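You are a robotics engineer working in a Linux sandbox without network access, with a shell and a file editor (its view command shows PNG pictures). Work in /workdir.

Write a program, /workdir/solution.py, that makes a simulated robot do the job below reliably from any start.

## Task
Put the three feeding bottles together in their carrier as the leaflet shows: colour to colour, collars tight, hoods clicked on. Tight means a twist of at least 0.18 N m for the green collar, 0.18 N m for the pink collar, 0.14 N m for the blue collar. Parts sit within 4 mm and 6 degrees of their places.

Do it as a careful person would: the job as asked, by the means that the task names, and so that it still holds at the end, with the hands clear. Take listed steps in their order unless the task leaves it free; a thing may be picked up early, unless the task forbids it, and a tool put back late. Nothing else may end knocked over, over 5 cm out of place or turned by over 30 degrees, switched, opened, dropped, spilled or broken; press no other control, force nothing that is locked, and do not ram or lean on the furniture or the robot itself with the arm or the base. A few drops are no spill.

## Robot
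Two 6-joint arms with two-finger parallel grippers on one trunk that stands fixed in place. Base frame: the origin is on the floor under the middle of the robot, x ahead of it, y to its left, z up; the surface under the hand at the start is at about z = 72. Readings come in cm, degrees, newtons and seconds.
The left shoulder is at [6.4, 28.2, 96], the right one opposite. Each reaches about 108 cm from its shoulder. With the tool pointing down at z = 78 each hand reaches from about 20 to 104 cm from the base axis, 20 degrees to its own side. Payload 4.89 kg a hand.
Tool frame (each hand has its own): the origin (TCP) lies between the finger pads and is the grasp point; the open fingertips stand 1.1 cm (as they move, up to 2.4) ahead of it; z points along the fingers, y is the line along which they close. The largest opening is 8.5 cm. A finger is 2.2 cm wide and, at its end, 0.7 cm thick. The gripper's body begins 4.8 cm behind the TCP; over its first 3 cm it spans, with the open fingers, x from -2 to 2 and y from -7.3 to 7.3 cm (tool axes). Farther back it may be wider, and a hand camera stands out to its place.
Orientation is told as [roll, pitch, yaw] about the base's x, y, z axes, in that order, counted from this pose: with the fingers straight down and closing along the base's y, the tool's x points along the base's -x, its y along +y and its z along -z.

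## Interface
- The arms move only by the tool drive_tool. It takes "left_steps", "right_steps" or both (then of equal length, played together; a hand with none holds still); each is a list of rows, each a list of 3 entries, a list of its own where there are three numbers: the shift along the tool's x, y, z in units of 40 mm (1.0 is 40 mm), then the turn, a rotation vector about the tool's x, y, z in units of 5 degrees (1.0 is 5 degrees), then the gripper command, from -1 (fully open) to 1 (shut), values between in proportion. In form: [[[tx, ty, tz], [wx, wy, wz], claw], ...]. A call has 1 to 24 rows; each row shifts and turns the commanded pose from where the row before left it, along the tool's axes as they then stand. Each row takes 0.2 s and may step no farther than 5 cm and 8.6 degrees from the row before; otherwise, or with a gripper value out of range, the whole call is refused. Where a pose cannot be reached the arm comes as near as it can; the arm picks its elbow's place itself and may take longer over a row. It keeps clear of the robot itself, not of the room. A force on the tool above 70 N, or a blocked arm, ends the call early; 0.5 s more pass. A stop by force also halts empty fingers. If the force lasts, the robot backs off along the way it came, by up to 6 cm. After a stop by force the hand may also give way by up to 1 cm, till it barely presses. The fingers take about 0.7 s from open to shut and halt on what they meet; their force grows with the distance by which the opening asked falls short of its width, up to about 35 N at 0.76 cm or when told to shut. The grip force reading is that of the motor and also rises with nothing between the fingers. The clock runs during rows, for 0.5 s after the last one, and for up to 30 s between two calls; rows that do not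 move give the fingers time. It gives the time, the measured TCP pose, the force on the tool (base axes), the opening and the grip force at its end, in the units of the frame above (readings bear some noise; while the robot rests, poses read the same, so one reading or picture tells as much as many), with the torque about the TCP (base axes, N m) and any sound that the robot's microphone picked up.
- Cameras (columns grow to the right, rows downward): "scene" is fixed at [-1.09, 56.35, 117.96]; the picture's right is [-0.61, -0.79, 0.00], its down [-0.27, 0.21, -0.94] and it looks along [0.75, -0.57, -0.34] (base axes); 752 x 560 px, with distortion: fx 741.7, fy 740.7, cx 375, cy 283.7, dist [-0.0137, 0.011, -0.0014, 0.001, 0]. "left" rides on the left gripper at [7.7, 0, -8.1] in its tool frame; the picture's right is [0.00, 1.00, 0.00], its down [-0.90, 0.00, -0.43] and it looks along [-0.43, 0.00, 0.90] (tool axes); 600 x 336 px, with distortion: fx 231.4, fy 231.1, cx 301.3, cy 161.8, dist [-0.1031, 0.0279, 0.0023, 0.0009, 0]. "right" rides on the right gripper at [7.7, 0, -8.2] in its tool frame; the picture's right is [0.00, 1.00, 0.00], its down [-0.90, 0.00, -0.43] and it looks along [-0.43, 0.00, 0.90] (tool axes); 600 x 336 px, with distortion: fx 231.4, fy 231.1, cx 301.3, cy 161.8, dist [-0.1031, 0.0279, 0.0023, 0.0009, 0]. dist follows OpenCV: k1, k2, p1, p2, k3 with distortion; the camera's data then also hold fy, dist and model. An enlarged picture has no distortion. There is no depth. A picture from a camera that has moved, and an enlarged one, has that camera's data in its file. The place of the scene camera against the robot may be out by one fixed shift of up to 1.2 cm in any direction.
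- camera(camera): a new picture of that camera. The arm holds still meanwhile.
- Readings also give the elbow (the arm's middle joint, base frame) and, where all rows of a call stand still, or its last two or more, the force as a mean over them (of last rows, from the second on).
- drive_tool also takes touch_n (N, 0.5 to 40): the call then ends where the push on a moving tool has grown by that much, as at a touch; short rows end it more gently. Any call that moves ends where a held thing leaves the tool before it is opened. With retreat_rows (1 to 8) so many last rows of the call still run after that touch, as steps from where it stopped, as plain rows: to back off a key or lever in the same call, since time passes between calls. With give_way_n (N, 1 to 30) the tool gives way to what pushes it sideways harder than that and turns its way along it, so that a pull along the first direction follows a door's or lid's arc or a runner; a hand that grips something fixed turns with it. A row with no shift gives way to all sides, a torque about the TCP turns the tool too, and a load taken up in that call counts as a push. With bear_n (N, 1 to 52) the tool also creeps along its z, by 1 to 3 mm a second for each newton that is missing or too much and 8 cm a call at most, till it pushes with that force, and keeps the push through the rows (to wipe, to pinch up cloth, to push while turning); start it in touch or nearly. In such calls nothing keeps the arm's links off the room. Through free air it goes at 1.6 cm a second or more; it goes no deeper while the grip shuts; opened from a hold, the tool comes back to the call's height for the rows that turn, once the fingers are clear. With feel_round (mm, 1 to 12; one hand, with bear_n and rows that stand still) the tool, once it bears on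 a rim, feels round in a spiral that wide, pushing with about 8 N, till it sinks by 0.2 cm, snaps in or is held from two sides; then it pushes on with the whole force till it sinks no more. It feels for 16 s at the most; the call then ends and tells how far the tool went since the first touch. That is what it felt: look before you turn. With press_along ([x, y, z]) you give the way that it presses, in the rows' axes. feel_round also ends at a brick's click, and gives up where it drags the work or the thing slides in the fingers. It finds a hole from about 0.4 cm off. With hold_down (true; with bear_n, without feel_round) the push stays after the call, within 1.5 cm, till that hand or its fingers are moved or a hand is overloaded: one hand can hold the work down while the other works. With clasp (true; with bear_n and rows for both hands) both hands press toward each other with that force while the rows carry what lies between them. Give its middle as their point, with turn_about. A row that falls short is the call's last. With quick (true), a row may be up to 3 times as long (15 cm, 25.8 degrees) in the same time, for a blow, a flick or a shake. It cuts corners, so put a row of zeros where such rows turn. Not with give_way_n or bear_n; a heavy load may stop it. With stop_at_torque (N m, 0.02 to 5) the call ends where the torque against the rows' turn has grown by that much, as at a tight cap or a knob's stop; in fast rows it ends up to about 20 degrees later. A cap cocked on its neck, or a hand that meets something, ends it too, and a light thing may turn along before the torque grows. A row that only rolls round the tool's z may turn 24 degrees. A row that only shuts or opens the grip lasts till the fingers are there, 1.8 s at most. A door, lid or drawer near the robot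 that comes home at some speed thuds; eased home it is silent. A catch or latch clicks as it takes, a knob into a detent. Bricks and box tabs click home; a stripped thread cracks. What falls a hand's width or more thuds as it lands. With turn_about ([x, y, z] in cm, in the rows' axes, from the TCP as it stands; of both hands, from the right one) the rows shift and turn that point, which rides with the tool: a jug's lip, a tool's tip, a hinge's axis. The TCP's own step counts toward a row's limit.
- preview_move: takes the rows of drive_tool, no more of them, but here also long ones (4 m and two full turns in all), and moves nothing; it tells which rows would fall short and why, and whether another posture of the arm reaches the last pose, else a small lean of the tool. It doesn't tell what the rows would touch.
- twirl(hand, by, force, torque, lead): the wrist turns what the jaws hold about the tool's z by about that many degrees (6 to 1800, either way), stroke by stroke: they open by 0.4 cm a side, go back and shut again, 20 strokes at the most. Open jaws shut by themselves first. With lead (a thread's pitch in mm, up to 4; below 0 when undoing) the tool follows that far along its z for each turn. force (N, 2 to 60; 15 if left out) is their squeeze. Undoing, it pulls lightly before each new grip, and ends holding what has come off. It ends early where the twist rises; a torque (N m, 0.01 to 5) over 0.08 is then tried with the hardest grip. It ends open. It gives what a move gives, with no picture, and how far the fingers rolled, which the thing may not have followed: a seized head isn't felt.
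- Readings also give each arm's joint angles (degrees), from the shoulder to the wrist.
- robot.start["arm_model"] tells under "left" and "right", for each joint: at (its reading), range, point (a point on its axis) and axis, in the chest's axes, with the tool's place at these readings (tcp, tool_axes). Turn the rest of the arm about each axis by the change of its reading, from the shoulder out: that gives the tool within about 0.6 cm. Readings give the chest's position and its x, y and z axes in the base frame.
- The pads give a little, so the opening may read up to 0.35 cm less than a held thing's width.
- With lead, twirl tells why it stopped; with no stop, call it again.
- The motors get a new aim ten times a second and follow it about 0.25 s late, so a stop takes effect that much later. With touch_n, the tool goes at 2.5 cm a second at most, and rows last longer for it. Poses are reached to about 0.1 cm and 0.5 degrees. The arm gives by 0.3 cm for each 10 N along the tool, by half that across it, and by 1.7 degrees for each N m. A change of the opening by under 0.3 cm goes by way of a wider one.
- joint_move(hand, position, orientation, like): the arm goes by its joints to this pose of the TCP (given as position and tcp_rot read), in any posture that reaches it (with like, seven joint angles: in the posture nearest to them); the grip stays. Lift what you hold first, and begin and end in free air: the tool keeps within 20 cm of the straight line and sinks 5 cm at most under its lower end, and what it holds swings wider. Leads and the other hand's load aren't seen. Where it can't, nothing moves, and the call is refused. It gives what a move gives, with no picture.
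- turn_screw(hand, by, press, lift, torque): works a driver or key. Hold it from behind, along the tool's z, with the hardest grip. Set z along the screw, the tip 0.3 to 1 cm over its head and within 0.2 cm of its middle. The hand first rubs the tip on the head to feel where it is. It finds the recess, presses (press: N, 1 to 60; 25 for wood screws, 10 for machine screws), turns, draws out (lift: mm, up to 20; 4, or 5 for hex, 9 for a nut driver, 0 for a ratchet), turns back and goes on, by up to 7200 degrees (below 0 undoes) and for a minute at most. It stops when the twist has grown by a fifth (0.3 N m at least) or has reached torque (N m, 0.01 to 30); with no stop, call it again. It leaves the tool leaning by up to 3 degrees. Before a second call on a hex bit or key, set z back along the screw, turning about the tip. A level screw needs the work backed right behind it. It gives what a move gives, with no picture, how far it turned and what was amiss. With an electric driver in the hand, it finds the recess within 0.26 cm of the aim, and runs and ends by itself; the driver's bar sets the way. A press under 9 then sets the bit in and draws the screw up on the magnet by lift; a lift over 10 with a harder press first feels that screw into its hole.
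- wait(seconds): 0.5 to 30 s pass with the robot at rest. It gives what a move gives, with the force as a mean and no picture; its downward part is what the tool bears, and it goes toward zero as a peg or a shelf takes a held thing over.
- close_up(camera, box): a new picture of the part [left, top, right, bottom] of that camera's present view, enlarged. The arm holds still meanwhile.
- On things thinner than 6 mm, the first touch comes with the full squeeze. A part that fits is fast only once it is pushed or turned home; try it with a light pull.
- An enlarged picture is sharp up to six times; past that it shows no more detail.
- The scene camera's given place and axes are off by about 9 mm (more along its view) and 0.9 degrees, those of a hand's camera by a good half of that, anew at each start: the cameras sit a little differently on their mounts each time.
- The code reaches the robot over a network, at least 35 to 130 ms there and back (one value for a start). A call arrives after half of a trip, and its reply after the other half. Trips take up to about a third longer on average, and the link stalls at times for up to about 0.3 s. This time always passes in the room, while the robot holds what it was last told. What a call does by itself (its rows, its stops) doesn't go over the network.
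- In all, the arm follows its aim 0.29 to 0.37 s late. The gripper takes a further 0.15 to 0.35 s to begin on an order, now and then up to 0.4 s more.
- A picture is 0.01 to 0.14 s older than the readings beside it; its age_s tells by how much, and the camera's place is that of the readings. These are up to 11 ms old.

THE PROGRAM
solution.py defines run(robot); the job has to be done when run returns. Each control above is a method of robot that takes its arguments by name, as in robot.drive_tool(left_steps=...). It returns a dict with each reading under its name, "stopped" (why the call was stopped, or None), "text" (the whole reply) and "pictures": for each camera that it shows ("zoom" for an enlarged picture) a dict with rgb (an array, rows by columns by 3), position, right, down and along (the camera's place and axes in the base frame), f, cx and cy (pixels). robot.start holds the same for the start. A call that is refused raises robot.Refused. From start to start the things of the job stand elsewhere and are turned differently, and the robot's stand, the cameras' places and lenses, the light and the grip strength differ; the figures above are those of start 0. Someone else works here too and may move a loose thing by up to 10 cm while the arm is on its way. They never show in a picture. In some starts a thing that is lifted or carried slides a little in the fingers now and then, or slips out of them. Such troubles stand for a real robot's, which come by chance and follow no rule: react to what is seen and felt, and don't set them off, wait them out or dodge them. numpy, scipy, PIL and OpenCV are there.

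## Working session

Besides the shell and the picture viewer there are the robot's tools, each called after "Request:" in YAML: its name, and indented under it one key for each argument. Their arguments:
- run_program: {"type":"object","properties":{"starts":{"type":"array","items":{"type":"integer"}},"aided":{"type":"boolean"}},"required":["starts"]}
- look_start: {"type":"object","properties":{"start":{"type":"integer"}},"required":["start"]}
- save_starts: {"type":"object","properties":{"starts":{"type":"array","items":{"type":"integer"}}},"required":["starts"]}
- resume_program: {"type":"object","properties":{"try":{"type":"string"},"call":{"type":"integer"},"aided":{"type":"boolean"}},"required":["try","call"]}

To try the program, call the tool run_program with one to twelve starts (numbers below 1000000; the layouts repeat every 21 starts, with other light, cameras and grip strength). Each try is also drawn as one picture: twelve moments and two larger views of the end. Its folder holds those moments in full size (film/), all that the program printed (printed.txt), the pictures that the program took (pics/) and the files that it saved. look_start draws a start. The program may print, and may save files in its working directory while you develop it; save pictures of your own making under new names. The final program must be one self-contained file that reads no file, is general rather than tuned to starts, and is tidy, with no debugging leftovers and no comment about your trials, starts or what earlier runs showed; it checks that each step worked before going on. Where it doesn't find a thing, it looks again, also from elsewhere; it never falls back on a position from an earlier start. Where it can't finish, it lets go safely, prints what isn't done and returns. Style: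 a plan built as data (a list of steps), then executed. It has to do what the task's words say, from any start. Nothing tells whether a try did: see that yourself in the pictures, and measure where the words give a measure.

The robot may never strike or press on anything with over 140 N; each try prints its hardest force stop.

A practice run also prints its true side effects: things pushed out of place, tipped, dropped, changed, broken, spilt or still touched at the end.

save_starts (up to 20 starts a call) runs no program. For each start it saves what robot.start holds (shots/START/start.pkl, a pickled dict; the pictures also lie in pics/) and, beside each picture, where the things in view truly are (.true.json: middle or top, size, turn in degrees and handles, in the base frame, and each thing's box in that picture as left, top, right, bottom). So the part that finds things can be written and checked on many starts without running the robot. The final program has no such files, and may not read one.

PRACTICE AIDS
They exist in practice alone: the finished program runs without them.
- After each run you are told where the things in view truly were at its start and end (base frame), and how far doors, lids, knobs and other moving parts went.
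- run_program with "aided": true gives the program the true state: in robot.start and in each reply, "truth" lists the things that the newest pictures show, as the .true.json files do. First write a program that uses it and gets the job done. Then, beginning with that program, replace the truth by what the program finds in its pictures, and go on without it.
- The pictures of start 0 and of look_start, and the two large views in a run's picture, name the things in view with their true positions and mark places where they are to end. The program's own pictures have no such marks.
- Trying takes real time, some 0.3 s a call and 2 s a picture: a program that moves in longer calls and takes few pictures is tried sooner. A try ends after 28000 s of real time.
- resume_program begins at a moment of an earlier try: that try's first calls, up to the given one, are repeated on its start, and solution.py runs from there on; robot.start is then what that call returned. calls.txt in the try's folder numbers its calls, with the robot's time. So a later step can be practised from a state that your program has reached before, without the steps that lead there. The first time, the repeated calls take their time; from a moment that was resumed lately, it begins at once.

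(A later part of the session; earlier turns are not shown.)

Request:
run_program:
  starts: [4011,4012,4013,4014,4015,4016,4017,4018]
  aided: false

```text
start 4011: the program ran to its end; ended at 1306 s after 870 calls; force stops 0; side effects: none; picture: runs/035_start4011/film.png
truly, at the start (base frame, cm): green feeding bottle middle [82.6, 19.9, 78.6], turned 83.0 degrees; vent tube middle [52.2, 24.6, 76.3], turned -26.0 degrees; teat middle [66.7, 25.9, 75.0], turned -141.0 degrees; pink feeding bottle middle [55.8, 9.8, 78.6], turned -91.0 degrees; vent tube middle [77.4, 36.1, 76.3], turned 42.0 degrees; teat middle [50.3, -23.6, 74.0], turned -12.0 degrees; blue feeding bottle middle [54.2, 2.5, 78.6], turned -173.0 degrees; vent tube middle [73.9, 17.5, 74.2], turned -30.0 degrees; teat middle [54.8, 17.5, 75.0], turned 16.0 degrees; green collar middle [63.7, -1.7, 74.0], turned -62.0 degrees; green hood middle [79.7, -31.0, 75.5], turned -24.0 degrees; pink collar middle [52.3, -33.3, 73.7], turned -177.0 degrees; pink hood middle [59.8, -44.6, 74.5], turned 59.0 degrees; blue collar middle [68.7, -25.0, 74.0], turned 150.0 degrees; blue hood middle [77.2, -22.6, 75.5], turned -29.0 degrees; grey draining board middle [68.5, -3.0, 74.7], turned -90.0 degrees
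truly, at the end (base frame, cm): green feeding bottle middle [74.6, 5.1, 79.2], turned 69.0 degrees; pink feeding bottle middle [74.6, -3.0, 79.2], turned -180.0 degrees; blue feeding bottle middle [74.6, -11.3, 79.2], turned -130.0 degrees; teat middle [74.7, -11.3, 87.1], turned 28.0 degrees; green collar middle [74.6, 5.1, 84.7], turned -64.0 degrees; green hood middle [74.6, 5.1, 87.5], turned -40.0 degrees; pink collar middle [74.6, -3.0, 84.7], turned -163.0 degrees; pink hood middle [74.6, -3.0, 87.5], turned 89.0 degrees; blue collar middle [74.6, -11.3, 84.7], turned 94.0 degrees; blue hood middle [74.6, -11.3, 87.5], turned -75.0 degrees
The green collar is tight at 0.40 N m.
The pink collar is tight at 0.54 N m.
The blue collar is tight at 0.37 N m.
Trying to put the hood at the blue mark: the blue hood has left the fingers.
All three bottles are put together.

start 4012: the program ran to its end; ended at 1223 s after 784 calls; force stops 0; side effects: none; picture: runs/035_start4012/film.png
truly, at the start (base frame, cm): green feeding bottle middle [76.8, 22.3, 78.6], turned -108.0 degrees; vent tube middle [71.3, 37.0, 76.3], turned -11.0 degrees; teat middle [70.0, 23.6, 75.0], turned 88.0 degrees; pink feeding bottle middle [61.5, 37.1, 77.6], turned 124.0 degrees; vent tube middle [62.9, 27.2, 74.2], turned 14.0 degrees; teat middle [46.4, 16.7, 74.5], turned 133.0 degrees; blue feeding bottle middle [65.4, 15.0, 78.6], turned 76.0 degrees; vent tube middle [51.6, 6.9, 74.2], turned 41.0 degrees; teat middle [60.0, -5.8, 75.0], turned -28.0 degrees; green collar middle [65.2, -43.0, 73.0], turned 98.0 degrees; green hood middle [75.5, -30.7, 75.5], turned 57.0 degrees; pink collar middle [72.4, -21.3, 74.0], turned -178.0 degrees; pink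 hood middle [72.4, -42.7, 75.0], turned -88.0 degrees; blue collar middle [48.6, -5.0, 74.0], turned -75.0 degrees; blue hood middle [57.1, -36.0, 75.5], turned -21.0 degrees; bottle carrier middle [68.9, -3.0, 74.9], turned -90.0 degrees
truly, at the end (base frame, cm): green feeding bottle middle [69.6, 5.2, 79.2], turned -123.0 degrees; teat middle [69.6, 5.2, 87.1], turned 69.0 degrees; pink feeding bottle middle [69.6, -3.0, 79.2], turned 76.0 degrees; teat middle [69.7, -11.3, 87.1], turned 102.0 degrees; blue feeding bottle middle [69.7, -11.2, 79.2], turned 30.0 degrees; vent tube middle [69.6, -11.2, 81.6], turned 38.0 degrees; green collar middle [69.6, 5.2, 84.7], turned 64.0 degrees; green hood middle [69.6, 5.2, 87.5], turned 71.0 degrees; pink collar middle [69.6, -3.0, 84.7], turned 146.0 degrees; pink hood middle [69.6, -3.0, 87.5], turned -154.0 degrees; blue collar middle [69.7, -11.2, 84.7], turned -153.0 degrees; blue hood middle [69.7, -11.2, 87.5], turned -46.0 degrees
The green collar is tight at 0.52 N m.
The pink collar is tight at 0.55 N m.
The blue collar is tight at 0.36 N m.
All three bottles are put together.

start 4013: the program ran to its end; ended at 1336 s after 850 calls; force stops 0; side effects: none; picture: runs/035_start4013/film.png
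truly, at the start (base frame, cm): green feeding bottle middle [67.4, 21.0, 78.6], turned -107.0 degrees; vent tube middle [40.6, 4.8, 76.3], turned 27.0 degrees; teat middle [72.7, 12.3, 75.0], turned -15.0 degrees; pink feeding bottle middle [43.8, 32.8, 78.6], turned -109.0 degrees; vent tube middle [48.6, 10.4, 74.2], turned -6.0 degrees; teat middle [47.9, -13.2, 75.0], turned 126.0 degrees; blue feeding bottle middle [66.6, 47.5, 74.6], turned 173.0 degrees; vent tube middle [56.2, 31.1, 74.2], turned -72.0 degrees; teat middle [61.7, -22.1, 75.0], turned 15.0 degrees; green collar middle [69.2, -33.5, 74.0], turned -127.0 degrees; green hood middle [47.9, -39.6, 74.5], turned -114.0 degrees; pink collar middle [41.7, -6.6, 73.6], turned -174.0 degrees; pink hood middle [41.0, -26.2, 75.0], turned -164.0 degrees; blue collar middle [41.5, 17.5, 73.6], turned -121.0 degrees; blue hood middle [72.4, -24.7, 75.5], turned 178.0 degrees; bottle carrier middle [63.9, 2.0, 74.9], turned -90.0 degrees
truly, at the end (base frame, cm): green feeding bottle middle [64.6, 10.0, 79.2], turned -121.0 degrees; teat middle [64.3, -6.3, 87.1], turned 47.0 degrees; pink feeding bottle middle [64.5, 1.9, 79.2], turned -155.0 degrees; blue feeding bottle middle [64.3, -6.2, 79.2], turned 118.0 degrees; green collar middle [64.6, 10.0, 84.7], turned -117.0 degrees; green hood middle [64.6, 10.0, 87.5], turned -39.0 degrees; pink collar middle [64.5, 1.9, 84.7], turned -147.0 degrees; pink hood middle [64.5, 1.9, 87.5], turned 14.0 degrees; blue collar middle [64.3, -6.2, 84.7], turned 176.0 degrees; blue hood middle [87.0, -22.3, 74.4], turned -64.0 degrees
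The green collar is tight at 0.58 N m.
The pink collar is tight at 0.43 N m.
The blue collar is tight at 0.38 N m.
Trying to put the hood at the blue mark: the blue hood has left the fingers.
Trying to put the hood at the blue mark: there is no way to bring the blue hood to its place.
Trying to put the hood at the blue mark: there is no way to bring the blue hood to its place.
Trying to put the hood at the blue mark: there is no way to bring the blue hood to its place.
Trying to put the hood at the blue mark: there is no way to bring the blue hood to its place.
Trying to put the hood at the blue mark: there is no way to bring the blue hood to its place.
Trying to put the hood at the blue mark: there is no way to bring the blue hood to its place.
Trying to put the hood at the blue mark: there is no way to bring the blue hood to its place.
Trying to put the hood at the blue mark: there is no way to bring the blue hood to its place.
Trying to put the hood at the blue mark: there is no way to bring the blue hood to its place.
Trying to put the hood at the blue mark: there is no way to bring the blue hood to its place.
Trying to put the hood at the blue mark: there is no way to bring the blue hood to its place.
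Not done: put the hood at the blue mark

start 4014: the program ran to its end; ended at 1265 s after 836 calls; force stops 0; side effects: none; picture: runs/035_start4014/film.png
truly, at the start (base frame, cm): green feeding bottle middle [62.3, 19.8, 78.6], turned 98.0 degrees; vent tube middle [57.3, 27.4, 76.3], turned -164.0 degrees; teat middle [30.9, -20.4, 74.0], turned 62.0 degrees; pink feeding bottle middle [38.2, -4.2, 78.6], turned 167.0 degrees; vent tube middle [31.2, -3.0, 76.3], turned -170.0 degrees; teat middle [64.7, -18.9, 74.7], turned 172.0 degrees; blue feeding bottle middle [43.9, 28.9, 77.6], turned 175.0 degrees; vent tube middle [35.7, 27.5, 76.3], turned -24.0 degrees; teat middle [31.6, 5.6, 74.5], turned 147.0 degrees; green collar middle [39.4, -13.4, 74.0], turned -82.0 degrees; green hood middle [42.5, -52.9, 75.0], turned 94.0 degrees; pink collar middle [32.5, -45.1, 73.7], turned -121.0 degrees; pink hood middle [53.6, -53.6, 74.5], turned 129.0 degrees; blue collar middle [40.5, -24.2, 74.0], turned 135.0 degrees; blue hood middle [57.1, -32.0, 75.5], turned 98.0 degrees; bottle leaflet middle [78.5, -21.1, 85.3], turned -90.0 degrees
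truly, at the end (base frame, cm): green feeding bottle middle [54.5, -4.8, 79.2], turned 67.0 degrees; pink feeding bottle middle [54.5, -13.0, 79.2], turned -140.0 degrees; blue feeding bottle middle [54.4, -21.2, 79.2], turned 130.0 degrees; teat middle [54.4, -21.2, 87.1], turned -78.0 degrees; green collar middle [54.5, -4.8, 84.7], turned 138.0 degrees; green hood middle [54.5, -4.8, 87.5], turned 60.0 degrees; pink collar middle [54.5, -13.0, 84.7], turned -117.0 degrees; pink hood middle [54.5, -13.0, 87.5], turned 104.0 degrees; blue collar middle [54.4, -21.2, 84.7], turned 65.0 degrees; blue hood middle [54.4, -21.2, 87.5], turned 80.0 degrees
The green collar is tight at 0.43 N m.
The pink collar is tight at 0.48 N m.
The blue collar is tight at 0.39 N m.
All three bottles are put together.

start 4015: the program ran to its end; ended at 1289 s after 683 calls; force stops 0; side effects: none; picture: runs/035_start4015/film.png
truly, at the start (base frame, cm): green feeding bottle middle [59.6, 31.0, 78.6], turned 87.0 degrees; vent tube middle [60.3, 22.7, 74.2], turned -153.0 degrees; teat middle [69.7, 32.8, 74.7], turned 157.0 degrees; pink feeding bottle middle [54.3, 42.8, 77.6], turned -54.0 degrees; vent tube middle [37.7, 24.2, 76.3], turned -153.0 degrees; teat middle [47.7, 21.6, 75.0], turned 98.0 degrees; blue feeding bottle middle [47.2, 15.1, 78.6], turned -95.0 degrees; vent tube middle [36.5, 37.0, 76.3], turned 170.0 degrees; teat middle [47.2, 3.3, 75.0], turned -115.0 degrees; green collar middle [67.2, -31.2, 74.0], turned 129.0 degrees; green hood middle [53.4, -33.2, 75.5], turned -35.0 degrees; pink collar middle [42.9, -31.4, 74.0], turned -166.0 degrees; pink hood middle [53.9, -16.3, 75.5], turned 168.0 degrees; blue collar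 middle [40.9, -20.1, 74.0], turned -30.0 degrees; blue hood middle [62.8, -16.9, 75.5], turned -129.0 degrees; bottle carrier middle [58.9, 2.0, 74.9], turned -90.0 degrees
truly, at the end (base frame, cm): green feeding bottle middle [59.6, 10.2, 79.2], turned 72.0 degrees; vent tube middle [59.6, 2.0, 81.6], turned 114.0 degrees; pink feeding bottle middle [59.5, 1.9, 79.2], turned -97.0 degrees; vent tube middle [59.5, 10.2, 81.6], turned -168.0 degrees; teat middle [47.7, 21.6, 75.0], turned 98.0 degrees; blue feeding bottle middle [59.5, -6.2, 79.2], turned 100.0 degrees; vent tube middle [59.1, -2.7, 74.8], turned 57.0 degrees; teat middle [47.2, 3.3, 75.0], turned -115.0 degrees; green collar middle [67.2, -31.2, 74.0], turned 129.0 degrees; green hood middle [53.4, -33.2, 75.5], turned -35.0 degrees; pink collar middle [42.9, -31.4, 74.0], turned -166.0 degrees; pink hood middle [53.9, -16.3, 75.5], turned 168.0 degrees; blue collar middle [40.9, -20.1, 74.0], turned -31.0 degrees; blue hood middle [62.8, -16.9, 75.5], turned -130.0 degrees
truly, parts that move: door lever turns from 0 (shut) to 40 (open) degrees: -0 at the start, -0 to -0 on the way, -0 at the end
hite tube needs another grasp.
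Trying to put the tube at the blue mark: there is no way to bring the white tube to its place.
Trying to get ready: the white tube needs another grasp.
Trying to put the tube at the blue mark: there is no way to bring the white tube to its place.
Trying to get ready: the white tube needs another grasp.
Trying to put the tube at the pink mark: there is no way to bring the white tube to its place.
Trying to get ready: the white tube needs another grasp.
Trying to put the tube at the pink mark: there is no way to bring the white tube to its place.
Trying to get ready: the white tube is not where it was.
Trying to put the tube at the blue mark: the white tube needs another grasp.
Trying to put the tube at the blue mark: the white tube needs another grasp.
Trying to put the tube at the pink mark: the white tube needs another grasp.
Trying to put the tube at the pink mark: the fingers met something at the white tube.
Trying to put the tube at the blue mark: the white tube needs another grasp.
Trying to put the tube at the blue mark: the white tube needs another grasp.
Trying to put the tube at the pink mark: there is no way to bring the white tube to its place.
Trying to get ready: the white tube is not where it was.
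Trying to put the tube at the blue mark: there is no way to bring the white tube to its place.
Trying to get ready: the white tube needs another grasp.
Trying to put the tube at the blue mark: there is no way to bring the white tube to its place.
Trying to get ready: the white tube needs another grasp.
Trying to put the tube at the blue mark: there is no way to bring the white tube to its place.
Trying to get ready: the white tube needs another grasp.
Trying to put the tube at the blue mark: there is no way to bring the white tube to its place.
Trying to get ready: the white tube needs another grasp.
Trying to put the tube at the blue mark: there is no way to bring the white tube to its place.
Trying to put the tube at the blue mark: there is no way to bring the white tube to its place.
Not done: put the tube at the blue mark; put the teat at the green mark; put the teat at the pink mark; put the teat at the blue mark; put the collar at the green mark; put the collar at the pink mark; put the collar at the blue mark; tighten the collar at the green mark; tighten the collar at the pink mark; tighten the collar at the blue mark; put the hood at the green mark; put the hood at the pink mark; put the hood at the blue mark

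start 4016: the program ran to its end; ended at 1393 s after 1095 calls; force stops 0; side effects: bottles pink collar on the floor; picture: runs/035_start4016/film.png
truly, at the start (base frame, cm): green feeding bottle middle [70.3, 19.8, 78.6], turned -75.0 degrees; vent tube middle [44.4, 5.9, 73.6], turned -135.0 degrees; teat middle [54.2, 30.7, 74.5], turned -125.0 degrees; pink feeding bottle middle [63.2, 36.5, 74.6], turned -180.0 degrees; vent tube middle [40.5, 19.1, 76.3], turned 175.0 degrees; teat middle [66.2, 10.4, 75.0], turned 33.0 degrees; blue feeding bottle middle [53.8, 10.8, 78.6], turned 174.0 degrees; vent tube middle [58.0, 19.8, 74.2], turned -112.0 degrees; teat middle [51.4, -25.8, 75.0], turned -178.0 degrees; green collar middle [63.2, -37.4, 74.0], turned 151.0 degrees; green hood middle [41.3, -19.3, 75.0], turned -76.0 degrees; pink collar middle [51.2, -46.1, 73.7], turned -127.0 degrees; pink hood middle [46.6, -36.1, 75.5], turned -25.0 degrees; blue collar middle [55.3, -37.0, 74.0], turned -175.0 degrees; blue hood middle [75.3, -35.8, 75.1], turned 158.0 degrees; bottle carrier middle [63.9, -8.0, 74.9], turned -90.0 degrees
truly, at the end (base frame, cm): green feeding bottle middle [64.6, 0.2, 79.2], turned -97.0 degrees; vent tube middle [64.5, -8.0, 81.6], turned 77.0 degrees; teat middle [64.5, -16.1, 87.1], turned -63.0 degrees; pink feeding bottle middle [64.5, -8.0, 79.2], turned 157.0 degrees; teat middle [64.4, -8.0, 87.1], turned -12.0 degrees; blue feeding bottle middle [64.5, -16.1, 79.2], turned -110.0 degrees; teat middle [64.6, 0.2, 87.1], turned -141.0 degrees; green collar middle [64.6, 0.2, 85.3], turned 44.0 degrees; green hood middle [41.3, -19.3, 75.0], turned -76.0 degrees; pink collar middle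 [62.8, -169.0, 1.0], turned 40.0 degrees; pink hood middle [46.6, -36.1, 75.5], turned -25.0 degrees; blue collar middle [64.5, -16.1, 85.4], turned -177.0 degrees; blue hood middle [75.3, -35.8, 75.1], turned 158.0 degrees
Trying to put the collar at the pink mark: the pink collar has left the fingers.
Trying to put the collar at the pink mark: the pink collar is not to be found.
Trying to put the collar at the pink mark: the pink collar is not to be found.
Trying to put the collar at the pink mark: the pink collar is not to be found.
Not done: put the collar at the pink mark; tighten the collar at the green mark; tighten the collar at the pink mark; tighten the collar at the blue mark; put the hood at the green mark; put the hood at the pink mark; put the hood at the blue mark

start 4017: the program ran to its end; ended at 1341 s after 850 calls; force stops 0; side effects: none; picture: runs/035_start4017/film.png
truly, at the start (base frame, cm): green feeding bottle middle [51.3, 22.0, 78.6], turned -173.0 degrees; vent tube middle [37.4, 15.6, 76.3], turned 2.0 degrees; teat middle [52.5, 31.9, 74.0], turned 81.0 degrees; pink feeding bottle middle [77.9, 24.4, 74.6], turned -85.0 degrees; vent tube middle [36.7, -12.2, 76.3], turned 14.0 degrees; teat middle [36.5, -18.9, 74.5], turned 164.0 degrees; blue feeding bottle middle [48.2, 1.6, 78.6], turned -100.0 degrees; vent tube middle [36.3, 2.1, 76.3], turned 83.0 degrees; teat middle [36.2, -25.3, 74.0], turned 103.0 degrees; green collar middle [42.8, -34.5, 74.0], turned -4.0 degrees; green hood middle [62.5, -42.9, 75.5], turned -135.0 degrees; pink collar middle [66.3, -31.5, 74.0], turned 115.0 degrees; pink hood middle [45.0, -7.5, 75.5], turned -177.0 degrees; blue collar middle [45.2, -43.0, 74.0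], turned 91.0 degrees; blue hood middle [57.5, -27.9, 75.5], turned 54.0 degrees; bottle leaflet middle [83.3, -5.2, 85.3], turned -90.0 degrees
truly, at the end (base frame, cm): green feeding bottle middle [59.5, 0.2, 79.2], turned 162.0 degrees; pink feeding bottle middle [59.6, -8.0, 79.2], turned 64.0 degrees; teat middle [59.5, -16.1, 87.1], turned -43.0 degrees; blue feeding bottle middle [59.5, -16.2, 79.2], turned -143.0 degrees; green collar middle [59.5, 0.2, 84.7], turned -35.0 degrees; green hood middle [59.5, 0.2, 87.5], turned -105.0 degrees; pink collar middle [59.6, -8.0, 84.7], turned 53.0 degrees; pink hood middle [59.6, -8.0, 87.5], turned -146.0 degrees; blue collar middle [59.5, -16.2, 84.7], turned 68.0 degrees; blue hood middle [59.5, -16.2, 87.5], turned 81.0 degrees
Trying to put the bottle at the pink mark: there is no way to bring the pink bottle to its place.
Trying to put the teat at the blue mark: the amber teat needs another grasp.
Trying to put the teat at the blue mark: the amber teat needs another grasp.
The green collar is tight at 0.41 N m.
The pink collar is tight at 0.42 N m.
The blue collar is tight at 0.40 N m.
All three bottles are put together.

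start 4018: the program ran to its end; ended at 1321 s after 843 calls; force stops 0; side effects: none; picture: runs/035_start4018/film.png
truly, at the start (base frame, cm): green feeding bottle middle [73.3, 19.6, 78.6], turned -14.0 degrees; vent tube middle [60.6, 23.8, 74.2], turned 74.0 degrees; teat middle [52.9, -1.0, 75.0], turned 28.0 degrees; pink feeding bottle middle [66.6, 38.2, 74.6], turned 14.0 degrees; vent tube middle [49.0, 11.7, 74.2], turned -74.0 degrees; teat middle [41.4, 1.7, 74.0], turned -91.0 degrees; blue feeding bottle middle [61.1, 33.3, 77.6], turned -28.0 degrees; vent tube middle [50.9, 21.5, 74.2], turned 135.0 degrees; teat middle [41.3, -40.3, 74.0], turned 156.0 degrees; green collar middle [49.9, -9.5, 74.0], turned -47.0 degrees; green hood middle [53.8, -22.3, 75.5], turned -116.0 degrees; pink collar middle [41.4, -29.5, 73.5], turned 141.0 degrees; pink hood middle [55.3, -32.4, 75.5], turned -88.0 degrees; blue collar middle [45.6, -20.9, 74.0], turned -59.0 degrees; blue hood middle [53.8, -39.7, 75.5], turned 159.0 degrees; bottle carrier middle [63.9, -8.0, 74.9], turned -90.0 degrees
truly, at the end (base frame, cm): green feeding bottle middle [64.6, 0.0, 79.2], turned -43.0 degrees; teat middle [64.5, -8.2, 87.1], turned 40.0 degrees; pink feeding bottle middle [64.5, -8.1, 79.2], turned -172.0 degrees; teat middle [64.6, 0.0, 87.1], turned -123.0 degrees; blue feeding bottle middle [64.6, -16.4, 79.2], turned -71.0 degrees; teat middle [64.6, -16.4, 87.1], turned 170.0 degrees; green collar middle [64.6, 0.0, 84.7], turned -169.0 degrees; green hood middle [64.6, 0.0, 87.5], turned -100.0 degrees; pink collar middle [64.5, -8.1, 84.7], turned 158.0 degrees; pink hood middle [64.5, -8.1, 87.5], turned -74.0 degrees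; blue collar middle [64.6, -16.4, 84.7], turned -70.0 degrees; blue hood middle [64.6, -16.4, 87.5], turned 118.0 degrees
Trying to put the collar at the blue mark: the blue collar needs another grasp.
The green collar is tight at 0.40 N m.
The pink collar is tight at 0.40 N m.
The blue collar is tight at 0.46 N m.
All three bottles are put together.
```

```bash
cd /workdir; cp solution.py dev/final_ctx9a.py; ls runs/035_start4013 runs/035_start4013/film; head -5 runs/035_start4015/printed.txt; head -20 runs/035_start4013/calls.txt; grep -n -i "left\b.*tool\|leaves\|stopped\|thud" runs/035_start401[1356]/calls.txt | head -30
```

```text
runs/035_start4013:
calls.txt
film
film.png
pics
printed.txt
solution.py

runs/035_start4013/film:
00_0s.png
01_36s.png
02_97s.png
03_146s.png
04_218s.png
05_318s.png
06_440s.png
07_620s.png
08_859s.png
09_1004s.png
10_1175s.png
11_1336s.png
Trying to put the tube at the pink mark: the white tube has left the fingers.
Trying to put the tube at the pink mark: there is no way to bring the white tube to its place.
Trying to get ready: the white tube needs another grasp.
Trying to put the tube at the blue mark: there is no way to bring the white tube to its place.
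Trying to get ready: the white tube needs another grasp.
1 0.1 s preview_move
2 3.0 s drive_tool
3 3.1 s preview_move
4 5.4 s drive_tool
5 5.4 s camera
6 5.6 s preview_move
7 8.5 s drive_tool
8 8.6 s camera
9 8.6 s preview_move
10 10.7 s drive_tool
11 10.8 s camera
12 10.9 s preview_move
13 13.2 s drive_tool
14 13.3 s camera
15 13.3 s close_up
16 13.4 s close_up
17 13.5 s close_up
18 13.6 s preview_move
19 15.7 s drive_tool
20 15.7 s camera
```

View /workdir/runs/035_start4013/film.png

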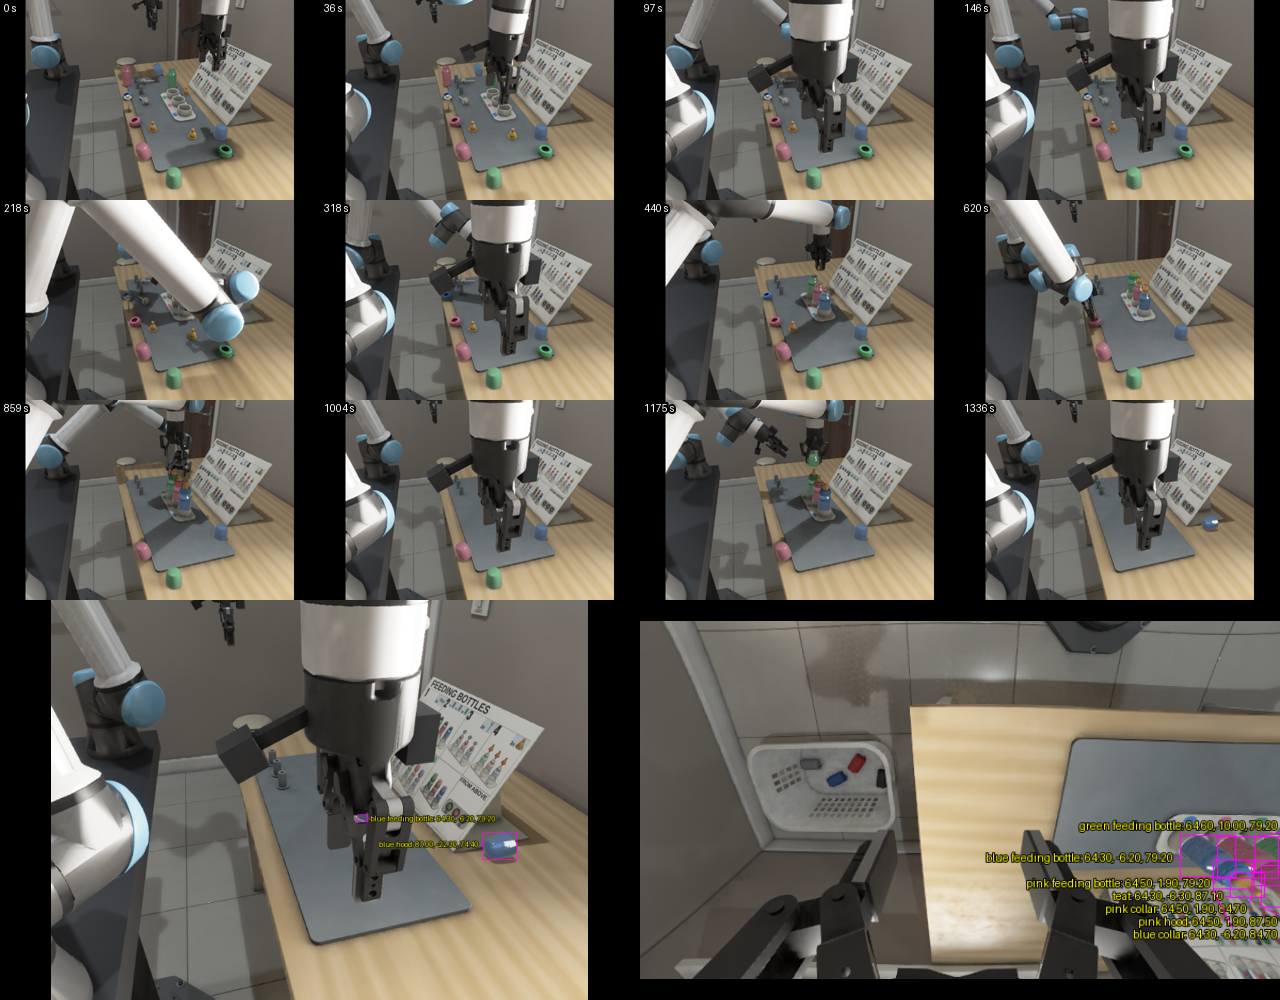

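View /workdir/runs/035_start4015/film.png

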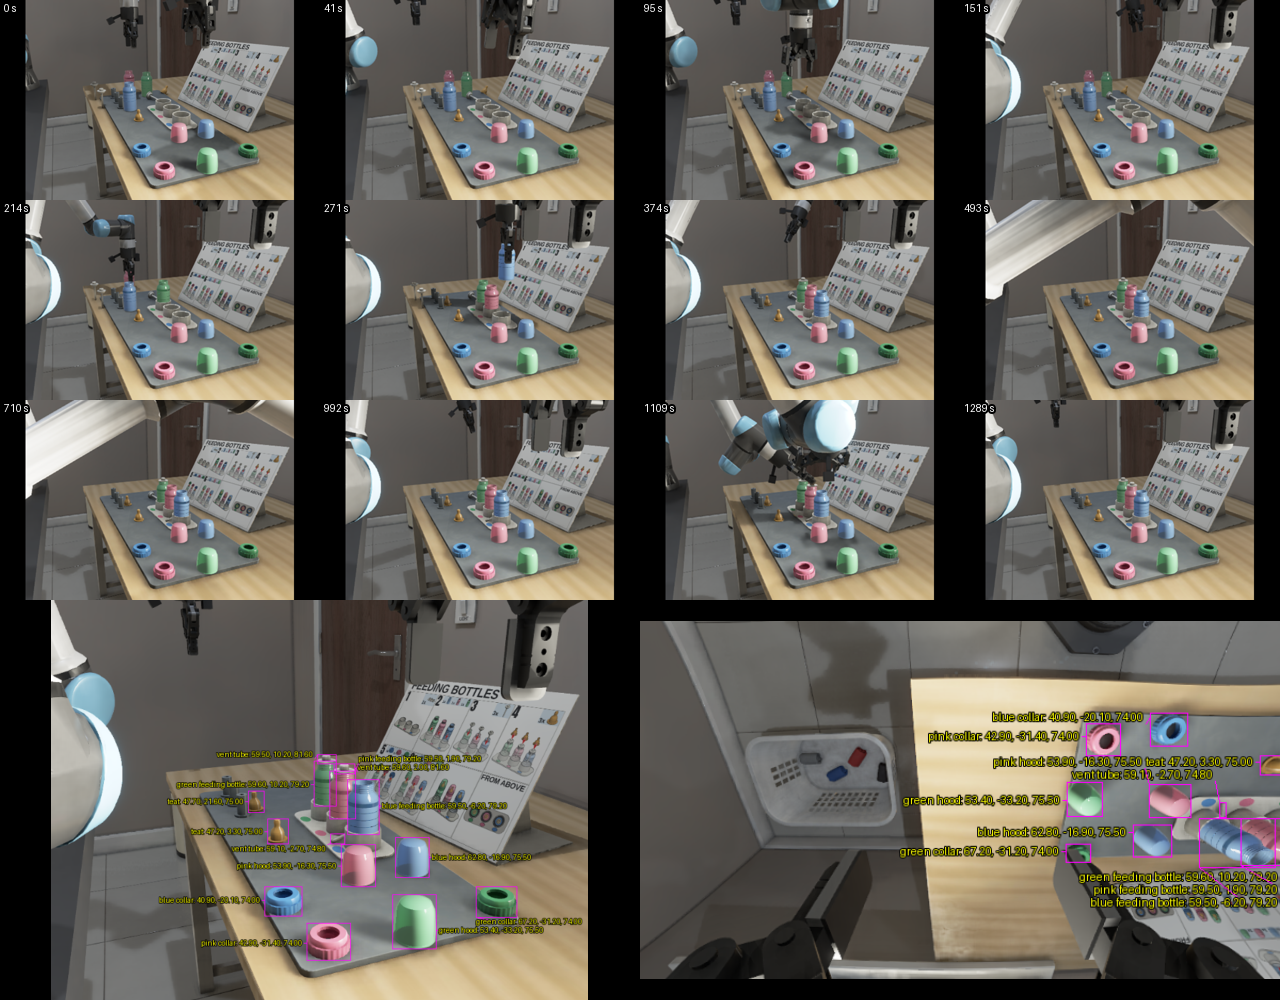

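```bash
cd /workdir && grep -l "left the fingers" runs/*/printed.txt | while read f; do d=$(dirname $f); n=$(grep -c "left the fingers" $f); k=0; [ -f $d/log.txt ] && k=$(grep -c "^DROP" $d/log.txt); echo "$d slips $n injected $k"; done; ls runs | wc -l; ls runs | sed 's/_start.*//' | uniq -c | tail -20 | tr '\n' ';'; cat dev/rp.py; ls runs/035_start4013/pics | tail -5
```

```text
runs/020_start9 slips 1 injected 0
runs/023_start15 slips 1 injected 0
runs/024_start23 slips 1 injected 0
runs/027_start1014 slips 1 injected 0
runs/031_start3004 slips 1 injected 1
runs/031_start3006 slips 1 injected 1
runs/031_start3008 slips 3 injected 3
runs/031_start3010 slips 3 injected 3
runs/031_start3012 slips 1 injected 1
runs/031_start3014 slips 5 injected 3
runs/031_start3016 slips 6 injected 3
runs/034_start3007 slips 1 injected 0
runs/034_start3009 slips 3 injected 2
runs/034_start3013 slips 2 injected 2
runs/034_start3015 slips 3 injected 2
runs/034_start3017 slips 2 injected 2
runs/034_start3019 slips 4 injected 2
runs/034_start3021 slips 2 injected 2
runs/034_start3023 slips 1 injected 1
runs/035_start4011 slips 1 injected 0
runs/035_start4013 slips 1 injected 0
runs/035_start4015 slips 1 injected 0
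runs/035_start4016 slips 1 injected 0
125
      1 016;      1 017;      8 018;      1 019;      8 020;      1 021;      2 022;      8 023;     10 024;      8 025;      8 026;      8 027;      1 028;      1 029;      2 030;      7 031;      1 032;      2 033;      8 034;      8 035;# offline replay from a run's saved pictures (no dbg needed)
exec(open('/workdir/dev/vis.py').read())
import os
def pics(run):
    out=[]
    for f in sorted(glob.glob(f'/workdir/runs/{run}/pics/*.png')):
        b=os.path.basename(f)[:-4]; n,c=b.split('_')
        if c=='scene': continue
        out.append((int(n),c,f,json.load(open(f[:-4]+'.json'))))
    return out
def tool_of(j):
    ax=np.array([j['right'],j['down'],j['along']]).T; u,_,v=np.linalg.svd(ax); ax=u@v
    T=ax@CAMERA.axes.T
    return Pose(np.array(j['position'])-T@CAMERA.at,T)
def mkview(rec,mount,gap=8.5):
    n,c,f,j=rec; p=dict(j); p['rgb']=cv2.imread(f)[...,::-1].copy(); P=tool_of(j)
    v=View(p,mount,P,[placed(P,q) for q in gripper(gap)[:-4]]); v.n=n; return v
def calibrated(run):
    R=pics(run); M={h:Mount() for h in HANDS}; hand=None; views=[]; zooms=[]; cnt=0
    for r in R[2:]:
        if r[1]!='zoom': hand=r[1]; cnt+=1
        if cnt>17: break
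        (zooms if r[1]=='zoom' else views).append(mkview(r,M[hand]))
    c=find_carrier(views[:1],72.0)
    c,score=fit_carrier(c,zooms[:36],(2,1.2,0.7,0.4,0.25,0.2),mounts=list(M.values()),table=72.0)
    for v in views: v.update()
    b=find_board(views,c)
    return {r[0]:r for r in R if r[0]},M,c,score
896_right.png
899_right.json
899_right.png
904_right.json
904_right.png
```

```bash
cd /workdir && grep -B6 -A3 -i "left the\|no longer\|leaves" runs/03[134]_*/log.txt runs/02[345]_*/log.txt | grep "    # " | cut -c1-330 | head -40
```

```text
runs/031_start3006/log.txt-    # 317 right {} [39.08, -15.98, 94.21] gap 3.51 F [0.1, -0.1, 0.7] M [0.0, -0.02, 0.02] ['heard: thud, thud']
runs/031_start3008/log.txt-    # 261 right {} [63.14, -8.24, 96.96] gap 2.56 F [-0.1, 0.2, 0.8] M [-0.01, 0.02, 0.0] ['heard: thud']
runs/031_start3008/log.txt-    # 903 right {} [57.46, -7.38, 94.19] gap 5.92 F [0.7, 1.0, 0.7] M [-0.02, 0.0, 0.02] ['heard: thud']
runs/031_start3010/log.txt:    # 166 left {} [63.9, -8.12, 87.06] gap 3.96 F [0.0, 1.3, 0.4] M [0.0, 0.02, 0.0] ['stopped in row 3 (left hand): the held thing left the tool; the commanded pose is now the measured one']
runs/031_start3014/log.txt-    # 244 left {} [52.05, 8.79, 97.19] gap 2.57 F [0.5, -0.6, -0.4] M [0.0, -0.01, 0.0] ['heard: thud']
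runs/031_start3014/log.txt-    # 912 left {'touch_n': 25} [59.42, 1.88, 87.22] gap 4.91 F [0.4, -0.1, -0.4] M [0.01, 0.0, -0.01] ['heard: snap', 'stopped in row 16 (left hand): the force on the tool changed by as much as was asked; the commanded pose now l']
runs/031_start3014/log.txt:    # 930 right {} [57.72, -11.18, 94.79] gap 3.72 F [-1.0, -0.5, 0.9] M [0.01, -0.05, 0.02] ['heard: thud', 'stopped in row 11 (right hand): the held thing left the tool; the commanded pose is now the measured one']
runs/031_start3014/log.txt-    # 1022 right {} [59.86, -2.24, 97.58] gap 5.92 F [0.1, -0.3, 0.3] M [0.01, 0.03, 0.0] ['heard: thud']
runs/031_start3016/log.txt:    # 360 left {} [67.48, 27.59, 79.42] gap 1.24 F [-0.4, 0.4, -0.3] M [0.0, -0.01, 0.02] ['stopped in row 6 (left hand): the held thing left the tool; the commanded pose is now the measured one']
runs/031_start3016/log.txt-    # 473 left {} [35.48, -14.5, 91.71] gap 3.46 F [1.1, -0.3, -0.1] M [0.0, 0.01, 0.0] ['heard: thud']
runs/031_start3016/log.txt:    # 670 left {} [54.56, -7.97, 90.73] gap 3.72 F [0.3, 0.6, 0.1] M [0.02, -0.05, -0.01] ['stopped in row 6 (left hand): the held thing left the tool; the commanded pose is now the measured one']
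runs/031_start3016/log.txt:    # 902 left {} [55.88, 22.01, 83.2] gap 4.78 F [0.2, -0.1, -0.5] M [0.0, -0.04, 0.02] ['stopped in row 14 (left hand): the held thing left the tool; the commanded pose is now the measured one']
runs/034_start3007/log.txt:    # 241 left {} [36.62, 36.81, 92.19] gap 1.17 F [-0.3, 0.9, -0.2] M [-0.03, 0.03, -0.02] ['heard: thud', 'stopped in row 4 (left hand): the held thing left the tool; the commanded pose is now the measured one']
runs/034_start3009/log.txt-    # 439 right {} [45.02, -11.98, 98.43] gap 2.58 F [0.5, 0.2, 0.0] M [0.0, 0.0, 0.02] ['heard: thud']
runs/034_start3009/log.txt-    # 440 right {} [45.03, -11.97, 98.41] gap 1.27 F [0.5, -0.5, 0.2] M [-0.02, 0.0, -0.03] ['heard: thud, thud']
runs/034_start3009/log.txt:    # 528 left {'touch_n': 5} [59.67, -8.03, 88.91] gap 1.26 F [0.4, -0.1, 0.0] M [0.0, 0.02, -0.02] ['stopped in row 6 (left hand): the held thing left the tool; the commanded pose is now the measured one']
runs/034_start3013/log.txt-    # 400 right {} [61.65, -19.25, 92.15] gap 3.43 F [-0.4, 0.5, 0.8] M [-0.01, -0.02, -0.02] ['heard: thud']
runs/034_start3015/log.txt:    # 227 left {} [68.81, -11.22, 85.13] gap 3.96 F [0.5, 0.1, -0.7] M [0.0, 0.02, 0.03] ['stopped in row 2 (left hand): the held thing left the tool; the commanded pose is now the measured one']
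runs/034_start3015/log.txt:    # 332 left {} [55.18, 7.32, 80.61] gap 1.29 F [-0.3, 0.5, -0.8] M [-0.03, 0.0, 0.01] ['stopped in row 6 (left hand): the held thing left the tool; the commanded pose is now the measured one']
runs/034_start3015/log.txt-    # 841 right {} [72.47, -11.2, 93.62] gap 5.9 F [0.2, -0.2, 0.9] M [0.01, 0.01, 0.0] ['heard: thud']
runs/034_start3017/log.txt:    # 143 left {} [68.22, 37.98, 84.66] gap 3.97 F [-0.3, 0.3, 1.8] M [0.03, 0.01, 0.02] ['stopped in row 2 (left hand): the held thing left the tool; the commanded pose is now the measured one']
runs/034_start3019/log.txt-    # 451 right {} [68.25, -22.34, 94.26] gap 5.83 F [0.7, 0.4, -0.4] M [-0.02, 0.0, 0.02] ['heard: thud']
runs/034_start3019/log.txt-    # 777 right {} [66.53, -13.23, 93.73] gap 5.91 F [-0.6, -0.1, 0.2] M [-0.03, 0.0, 0.02] ['heard: thud']
runs/034_start3019/log.txt:    # 820 right {} [61.6, -24.34, 86.32] gap 3.82 F [0.5, 0.6, -0.2] M [-0.02, 0.03, -0.03] ['heard: thud', 'stopped in row 9 (right hand): the held thing left the tool; the commanded pose is now the measured one']
runs/034_start3019/log.txt:    # 862 right {} [60.15, -23.52, 83.95] gap 3.78 F [-0.4, -0.8, -1.4] M [0.02, 0.0, 0.01] ['stopped in row 9 (right hand): the held thing left the tool; the commanded pose is now the measured one']
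runs/034_start3021/log.txt-    # 248 left {} [56.92, 16.95, 97.25] gap 2.54 F [0.0, 0.1, 0.6] M [-0.04, -0.01, -0.01] ['heard: thud']
runs/023_start15/log.txt:    # 426 right {} [52.71, -14.85, 92.23] gap 1.14 F [0.0, 0.7, 0.0] M [0.03, 0.01, -0.02] ['heard: thud', 'stopped in row 15 (right hand): the held thing left the tool; the commanded pose is now the measured one']
runs/024_start23/log.txt:    # 169 left {} [66.15, 32.28, 97.14] gap 3.89 F [-0.2, 0.9, -1.5] M [-0.18, -0.01, -0.02] ['heard: thud', 'stopped in row 13 (left hand): the held thing left the tool; the commanded pose is now the measured one']
```

```bash
cd /workdir && cat > dev/sl.py <<'E'
import sys,re,glob,json,os
import numpy as np
for run in sys.argv[1:]:
    C=[l.split() for l in open(f'runs/{run}/calls.txt')]
    s=''.join({'preview_move':'p','drive_tool':'d','camera':'c','close_up':'z'}.get(c[3],'?') for c in C)
    P={int(os.path.basename(f).split('_')[0]):f for f in glob.glob(f'runs/{run}/pics/*.json') if 'true' not in f}
    m=re.search(r'(pdd?c){4}',s[120:]); i=120+m.start()
    print(run,'survey at',i+1, 'pics',len(P), max(P))
    print('  ',' '.join(f'{C[k][0]}{s[k]}@{C[k][1]}' for k in range(i-22,i+3)))
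E
python dev/sl.py 035_start4011 035_start4013 035_start4015 035_start4016; ls runs/035_start4016/pics | sed -n 200,230p; cat runs/035_start4016/pics/$(ls runs/035_start4016/pics | sed -n 201p)
```

```text
035_start4011 survey at 811 pics 201 914
   789d@1197.1 790p@1197.2 791d@1200.8 792p@1201.1 793d@1203.8 794c@1203.9 795z@1203.9 796d@1205.9 797z@1206.0 798d@1207.4 799d@1210.5 800d@1211.7 801d@1212.8 802d@1213.9 803d@1215.3 804d@1217.2 805p@1217.5 806d@1219.7 807d@1221.0 808d@1222.4 809p@1222.5 810d@1226.0 811p@1226.1 812d@1228.5 813c@1228.5
035_start4013 survey at 818 pics 196 904
   796d@1244.8 797d@1247.7 798p@1247.8 799d@1251.5 800p@1251.8 801d@1254.7 802c@1254.8 803z@1254.8 804d@1256.6 805z@1256.6 806d@1258.0 807d@1261.0 808d@1262.1 809d@1263.2 810d@1264.7 811d@1266.6 812p@1266.9 813d@1269.4 814d@1270.9 815d@1272.2 816p@1272.3 817d@1275.8 818p@1275.9 819d@1277.8 820c@1277.8
035_start4015 survey at 272 pics 219 733
   250d@336.3 251d@339.2 252d@340.6 253d@342.8 254z@342.9 255z@343.1 256p@343.3 257d@347.5 258p@348.3 259d@351.1 260c@351.2 261z@351.4 262d@353.4 263z@353.5 264d@355.0 265d@356.8 266d@358.2 267d@361.2 268p@361.4 269d@364.8 270d@366.2 271d@367.8 272p@367.9 273d@371.1 274c@371.2
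035_start4016 survey at 465 pics 325 1151
   443z@632.4 444p@632.7 445d@636.4 446p@636.8 447d@641.8 448d@643.0 449c@643.1 450z@643.2 451d@645.2 452z@645.4 453d@646.8 454d@648.9 455d@650.1 456d@651.2 457d@652.8 458d@654.8 459p@655.1 460d@657.1 461d@658.5 462d@659.9 463p@660.0 464d@664.0 465p@664.1 466d@666.5 467c@666.6
1148_right.png
1151_right.json
1151_right.png
123_zoom.json
123_zoom.png
128_zoom.json
128_zoom.png
129_zoom.json
129_zoom.png
130_zoom.json
130_zoom.png
133_zoom.json
133_zoom.png
134_zoom.json
134_zoom.png
146_zoom.json
146_zoom.png
147_zoom.json
147_zoom.png
155_left.json
155_left.png
156_zoom.json
156_zoom.png
159_zoom.json
159_zoom.png
172_zoom.json
172_zoom.png
176_zoom.json
176_zoom.png
177_zoom.json
177_zoom.png
{"position": [74.27, -54.03, 112.62], "right": [-0.0898, 0.9848, 0.1491], "down": [0.8485, -0.0028, 0.5292], "along": [0.5215, 0.1741, -0.8353], "f": 231.4, "cx": 301.3, "cy": 161.8, "fy": 231.1, "dist": [-0.1031, 0.0279, 0.0023, 0.0009, 0], "model": "radial", "age_s": 0.08}
```

```bash
cd /workdir && ls runs/035_start4015/pics/*.png | xargs -n1 basename | sort -n | awk -F_ '$1>275' | tr '\n' ' '; cat dev/mt.py; cat runs/035_start4015/printed.txt | cut -c1-110 | head -14
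```

```text
284_zoom.png 285_zoom.png 290_left.png 291_zoom.png 293_zoom.png 305_left.png 308_left.png 312_left.png 315_left.png 320_right.png 323_right.png 326_right.png 329_right.png 335_left.png 338_left.png 341_left.png 346_right.png 349_right.png 353_right.png 357_zoom.png 363_zoom.png 365_zoom.png 369_zoom.png 375_zoom.png 377_zoom.png 383_zoom.png 385_zoom.png 390_left.png 393_left.png 396_left.png 399_left.png 404_right.png 408_right.png 411_right.png 414_right.png 419_left.png 422_left.png 425_left.png 431_right.png 434_right.png 437_right.png 440_zoom.png 445_zoom.png 448_zoom.png 452_zoom.png 454_zoom.png 463_left.png 466_left.png 469_left.png 472_left.png 477_right.png 480_right.png 483_right.png 487_right.png 492_left.png 495_left.png 498_left.png 503_right.png 506_right.png 509_right.png 515_left.png 518_left.png 521_left.png 524_left.png 529_right.png 532_right.png 535_right.png 538_right.png 544_left.png 547_left.png 550_left.png 555_right.png 558_right.png 561_right.png 566_zoom.png 572_zoom.png 574_zoom.png 580_zoom.png 582_zoom.png 587_left.png 590_left.png 593_left.png 596_left.png 601_right.png 604_right.png 607_right.png 610_right.png 615_left.png 619_left.png 622_left.png 627_right.png 630_right.png 633_right.png 638_left.png 641_left.png 644_left.png 647_left.png 652_right.png 655_right.png 658_right.png 661_right.png 667_left.png 670_left.png 673_left.png 676_zoom.png 678_zoom.png 690_zoom.png 694_zoom.png 695_zoom.png 696_zoom.png 704_zoom.png 705_zoom.png 710_left.png 711_zoom.png 717_left.png 718_zoom.png 723_left.png 724_zoom.png 730_left.png 731_zoom.png 733_zoom.png import sys,cv2,numpy as np
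# usage: mt.py out cols width files...
out,cols,w=sys.argv[1],int(sys.argv[2]),int(sys.argv[3])
ims=[]
for f in sys.argv[4:]:
    im=cv2.imread(f); h=int(im.shape[0]*w/im.shape[1]); im=cv2.resize(im,(w,h),interpolation=cv2.INTER_AREA)
    cv2.putText(im,f.split('/')[-1][:-4],(3,14),0,0.45,(0,255,255),1); ims.append(im)
rows=[]
for k in range(0,len(ims),cols):
    r=ims[k:k+cols]; H=max(i.shape[0] for i in r)
    r=[np.pad(i,((0,H-i.shape[0]),(0,0),(0,0))) for i in r]+[np.zeros((H,w,3),np.uint8)]*(cols-len(r))
    rows.append(np.hstack(r))
cv2.imwrite(out,np.vstack(rows))
Trying to put the tube at the pink mark: the white tube has left the fingers.
Trying to put the tube at the pink mark: there is no way to bring the white tube to its place.
Trying to get ready: the white tube needs another grasp.
Trying to put the tube at the blue mark: there is no way to bring the white tube to its place.
Trying to get ready: the white tube needs another grasp.
Trying to put the tube at the blue mark: there is no way to bring the white tube to its place.
Trying to get ready: the white tube needs another grasp.
Trying to put the tube at the pink mark: there is no way to bring the white tube to its place.
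Trying to get ready: the white tube needs another grasp.
Trying to put the tube at the pink mark: there is no way to bring the white tube to its place.
Trying to get ready: the white tube is not where it was.
Trying to put the tube at the blue mark: the white tube needs another grasp.
Trying to put the tube at the blue mark: the white tube needs another grasp.
Trying to put the tube at the pink mark: the white tube needs another grasp.
```

```bash
cd /workdir/runs/035_start4015/pics && python /workdir/dev/mt.py /workdir/dev/o.png 3 480 312_left.png 315_left.png 329_right.png 357_zoom.png 363_zoom.png 365_zoom.png 369_zoom.png 440_zoom.png 448_zoom.png 566_zoom.png 676_zoom.png 731_zoom.png
```

```text
(no output)
```

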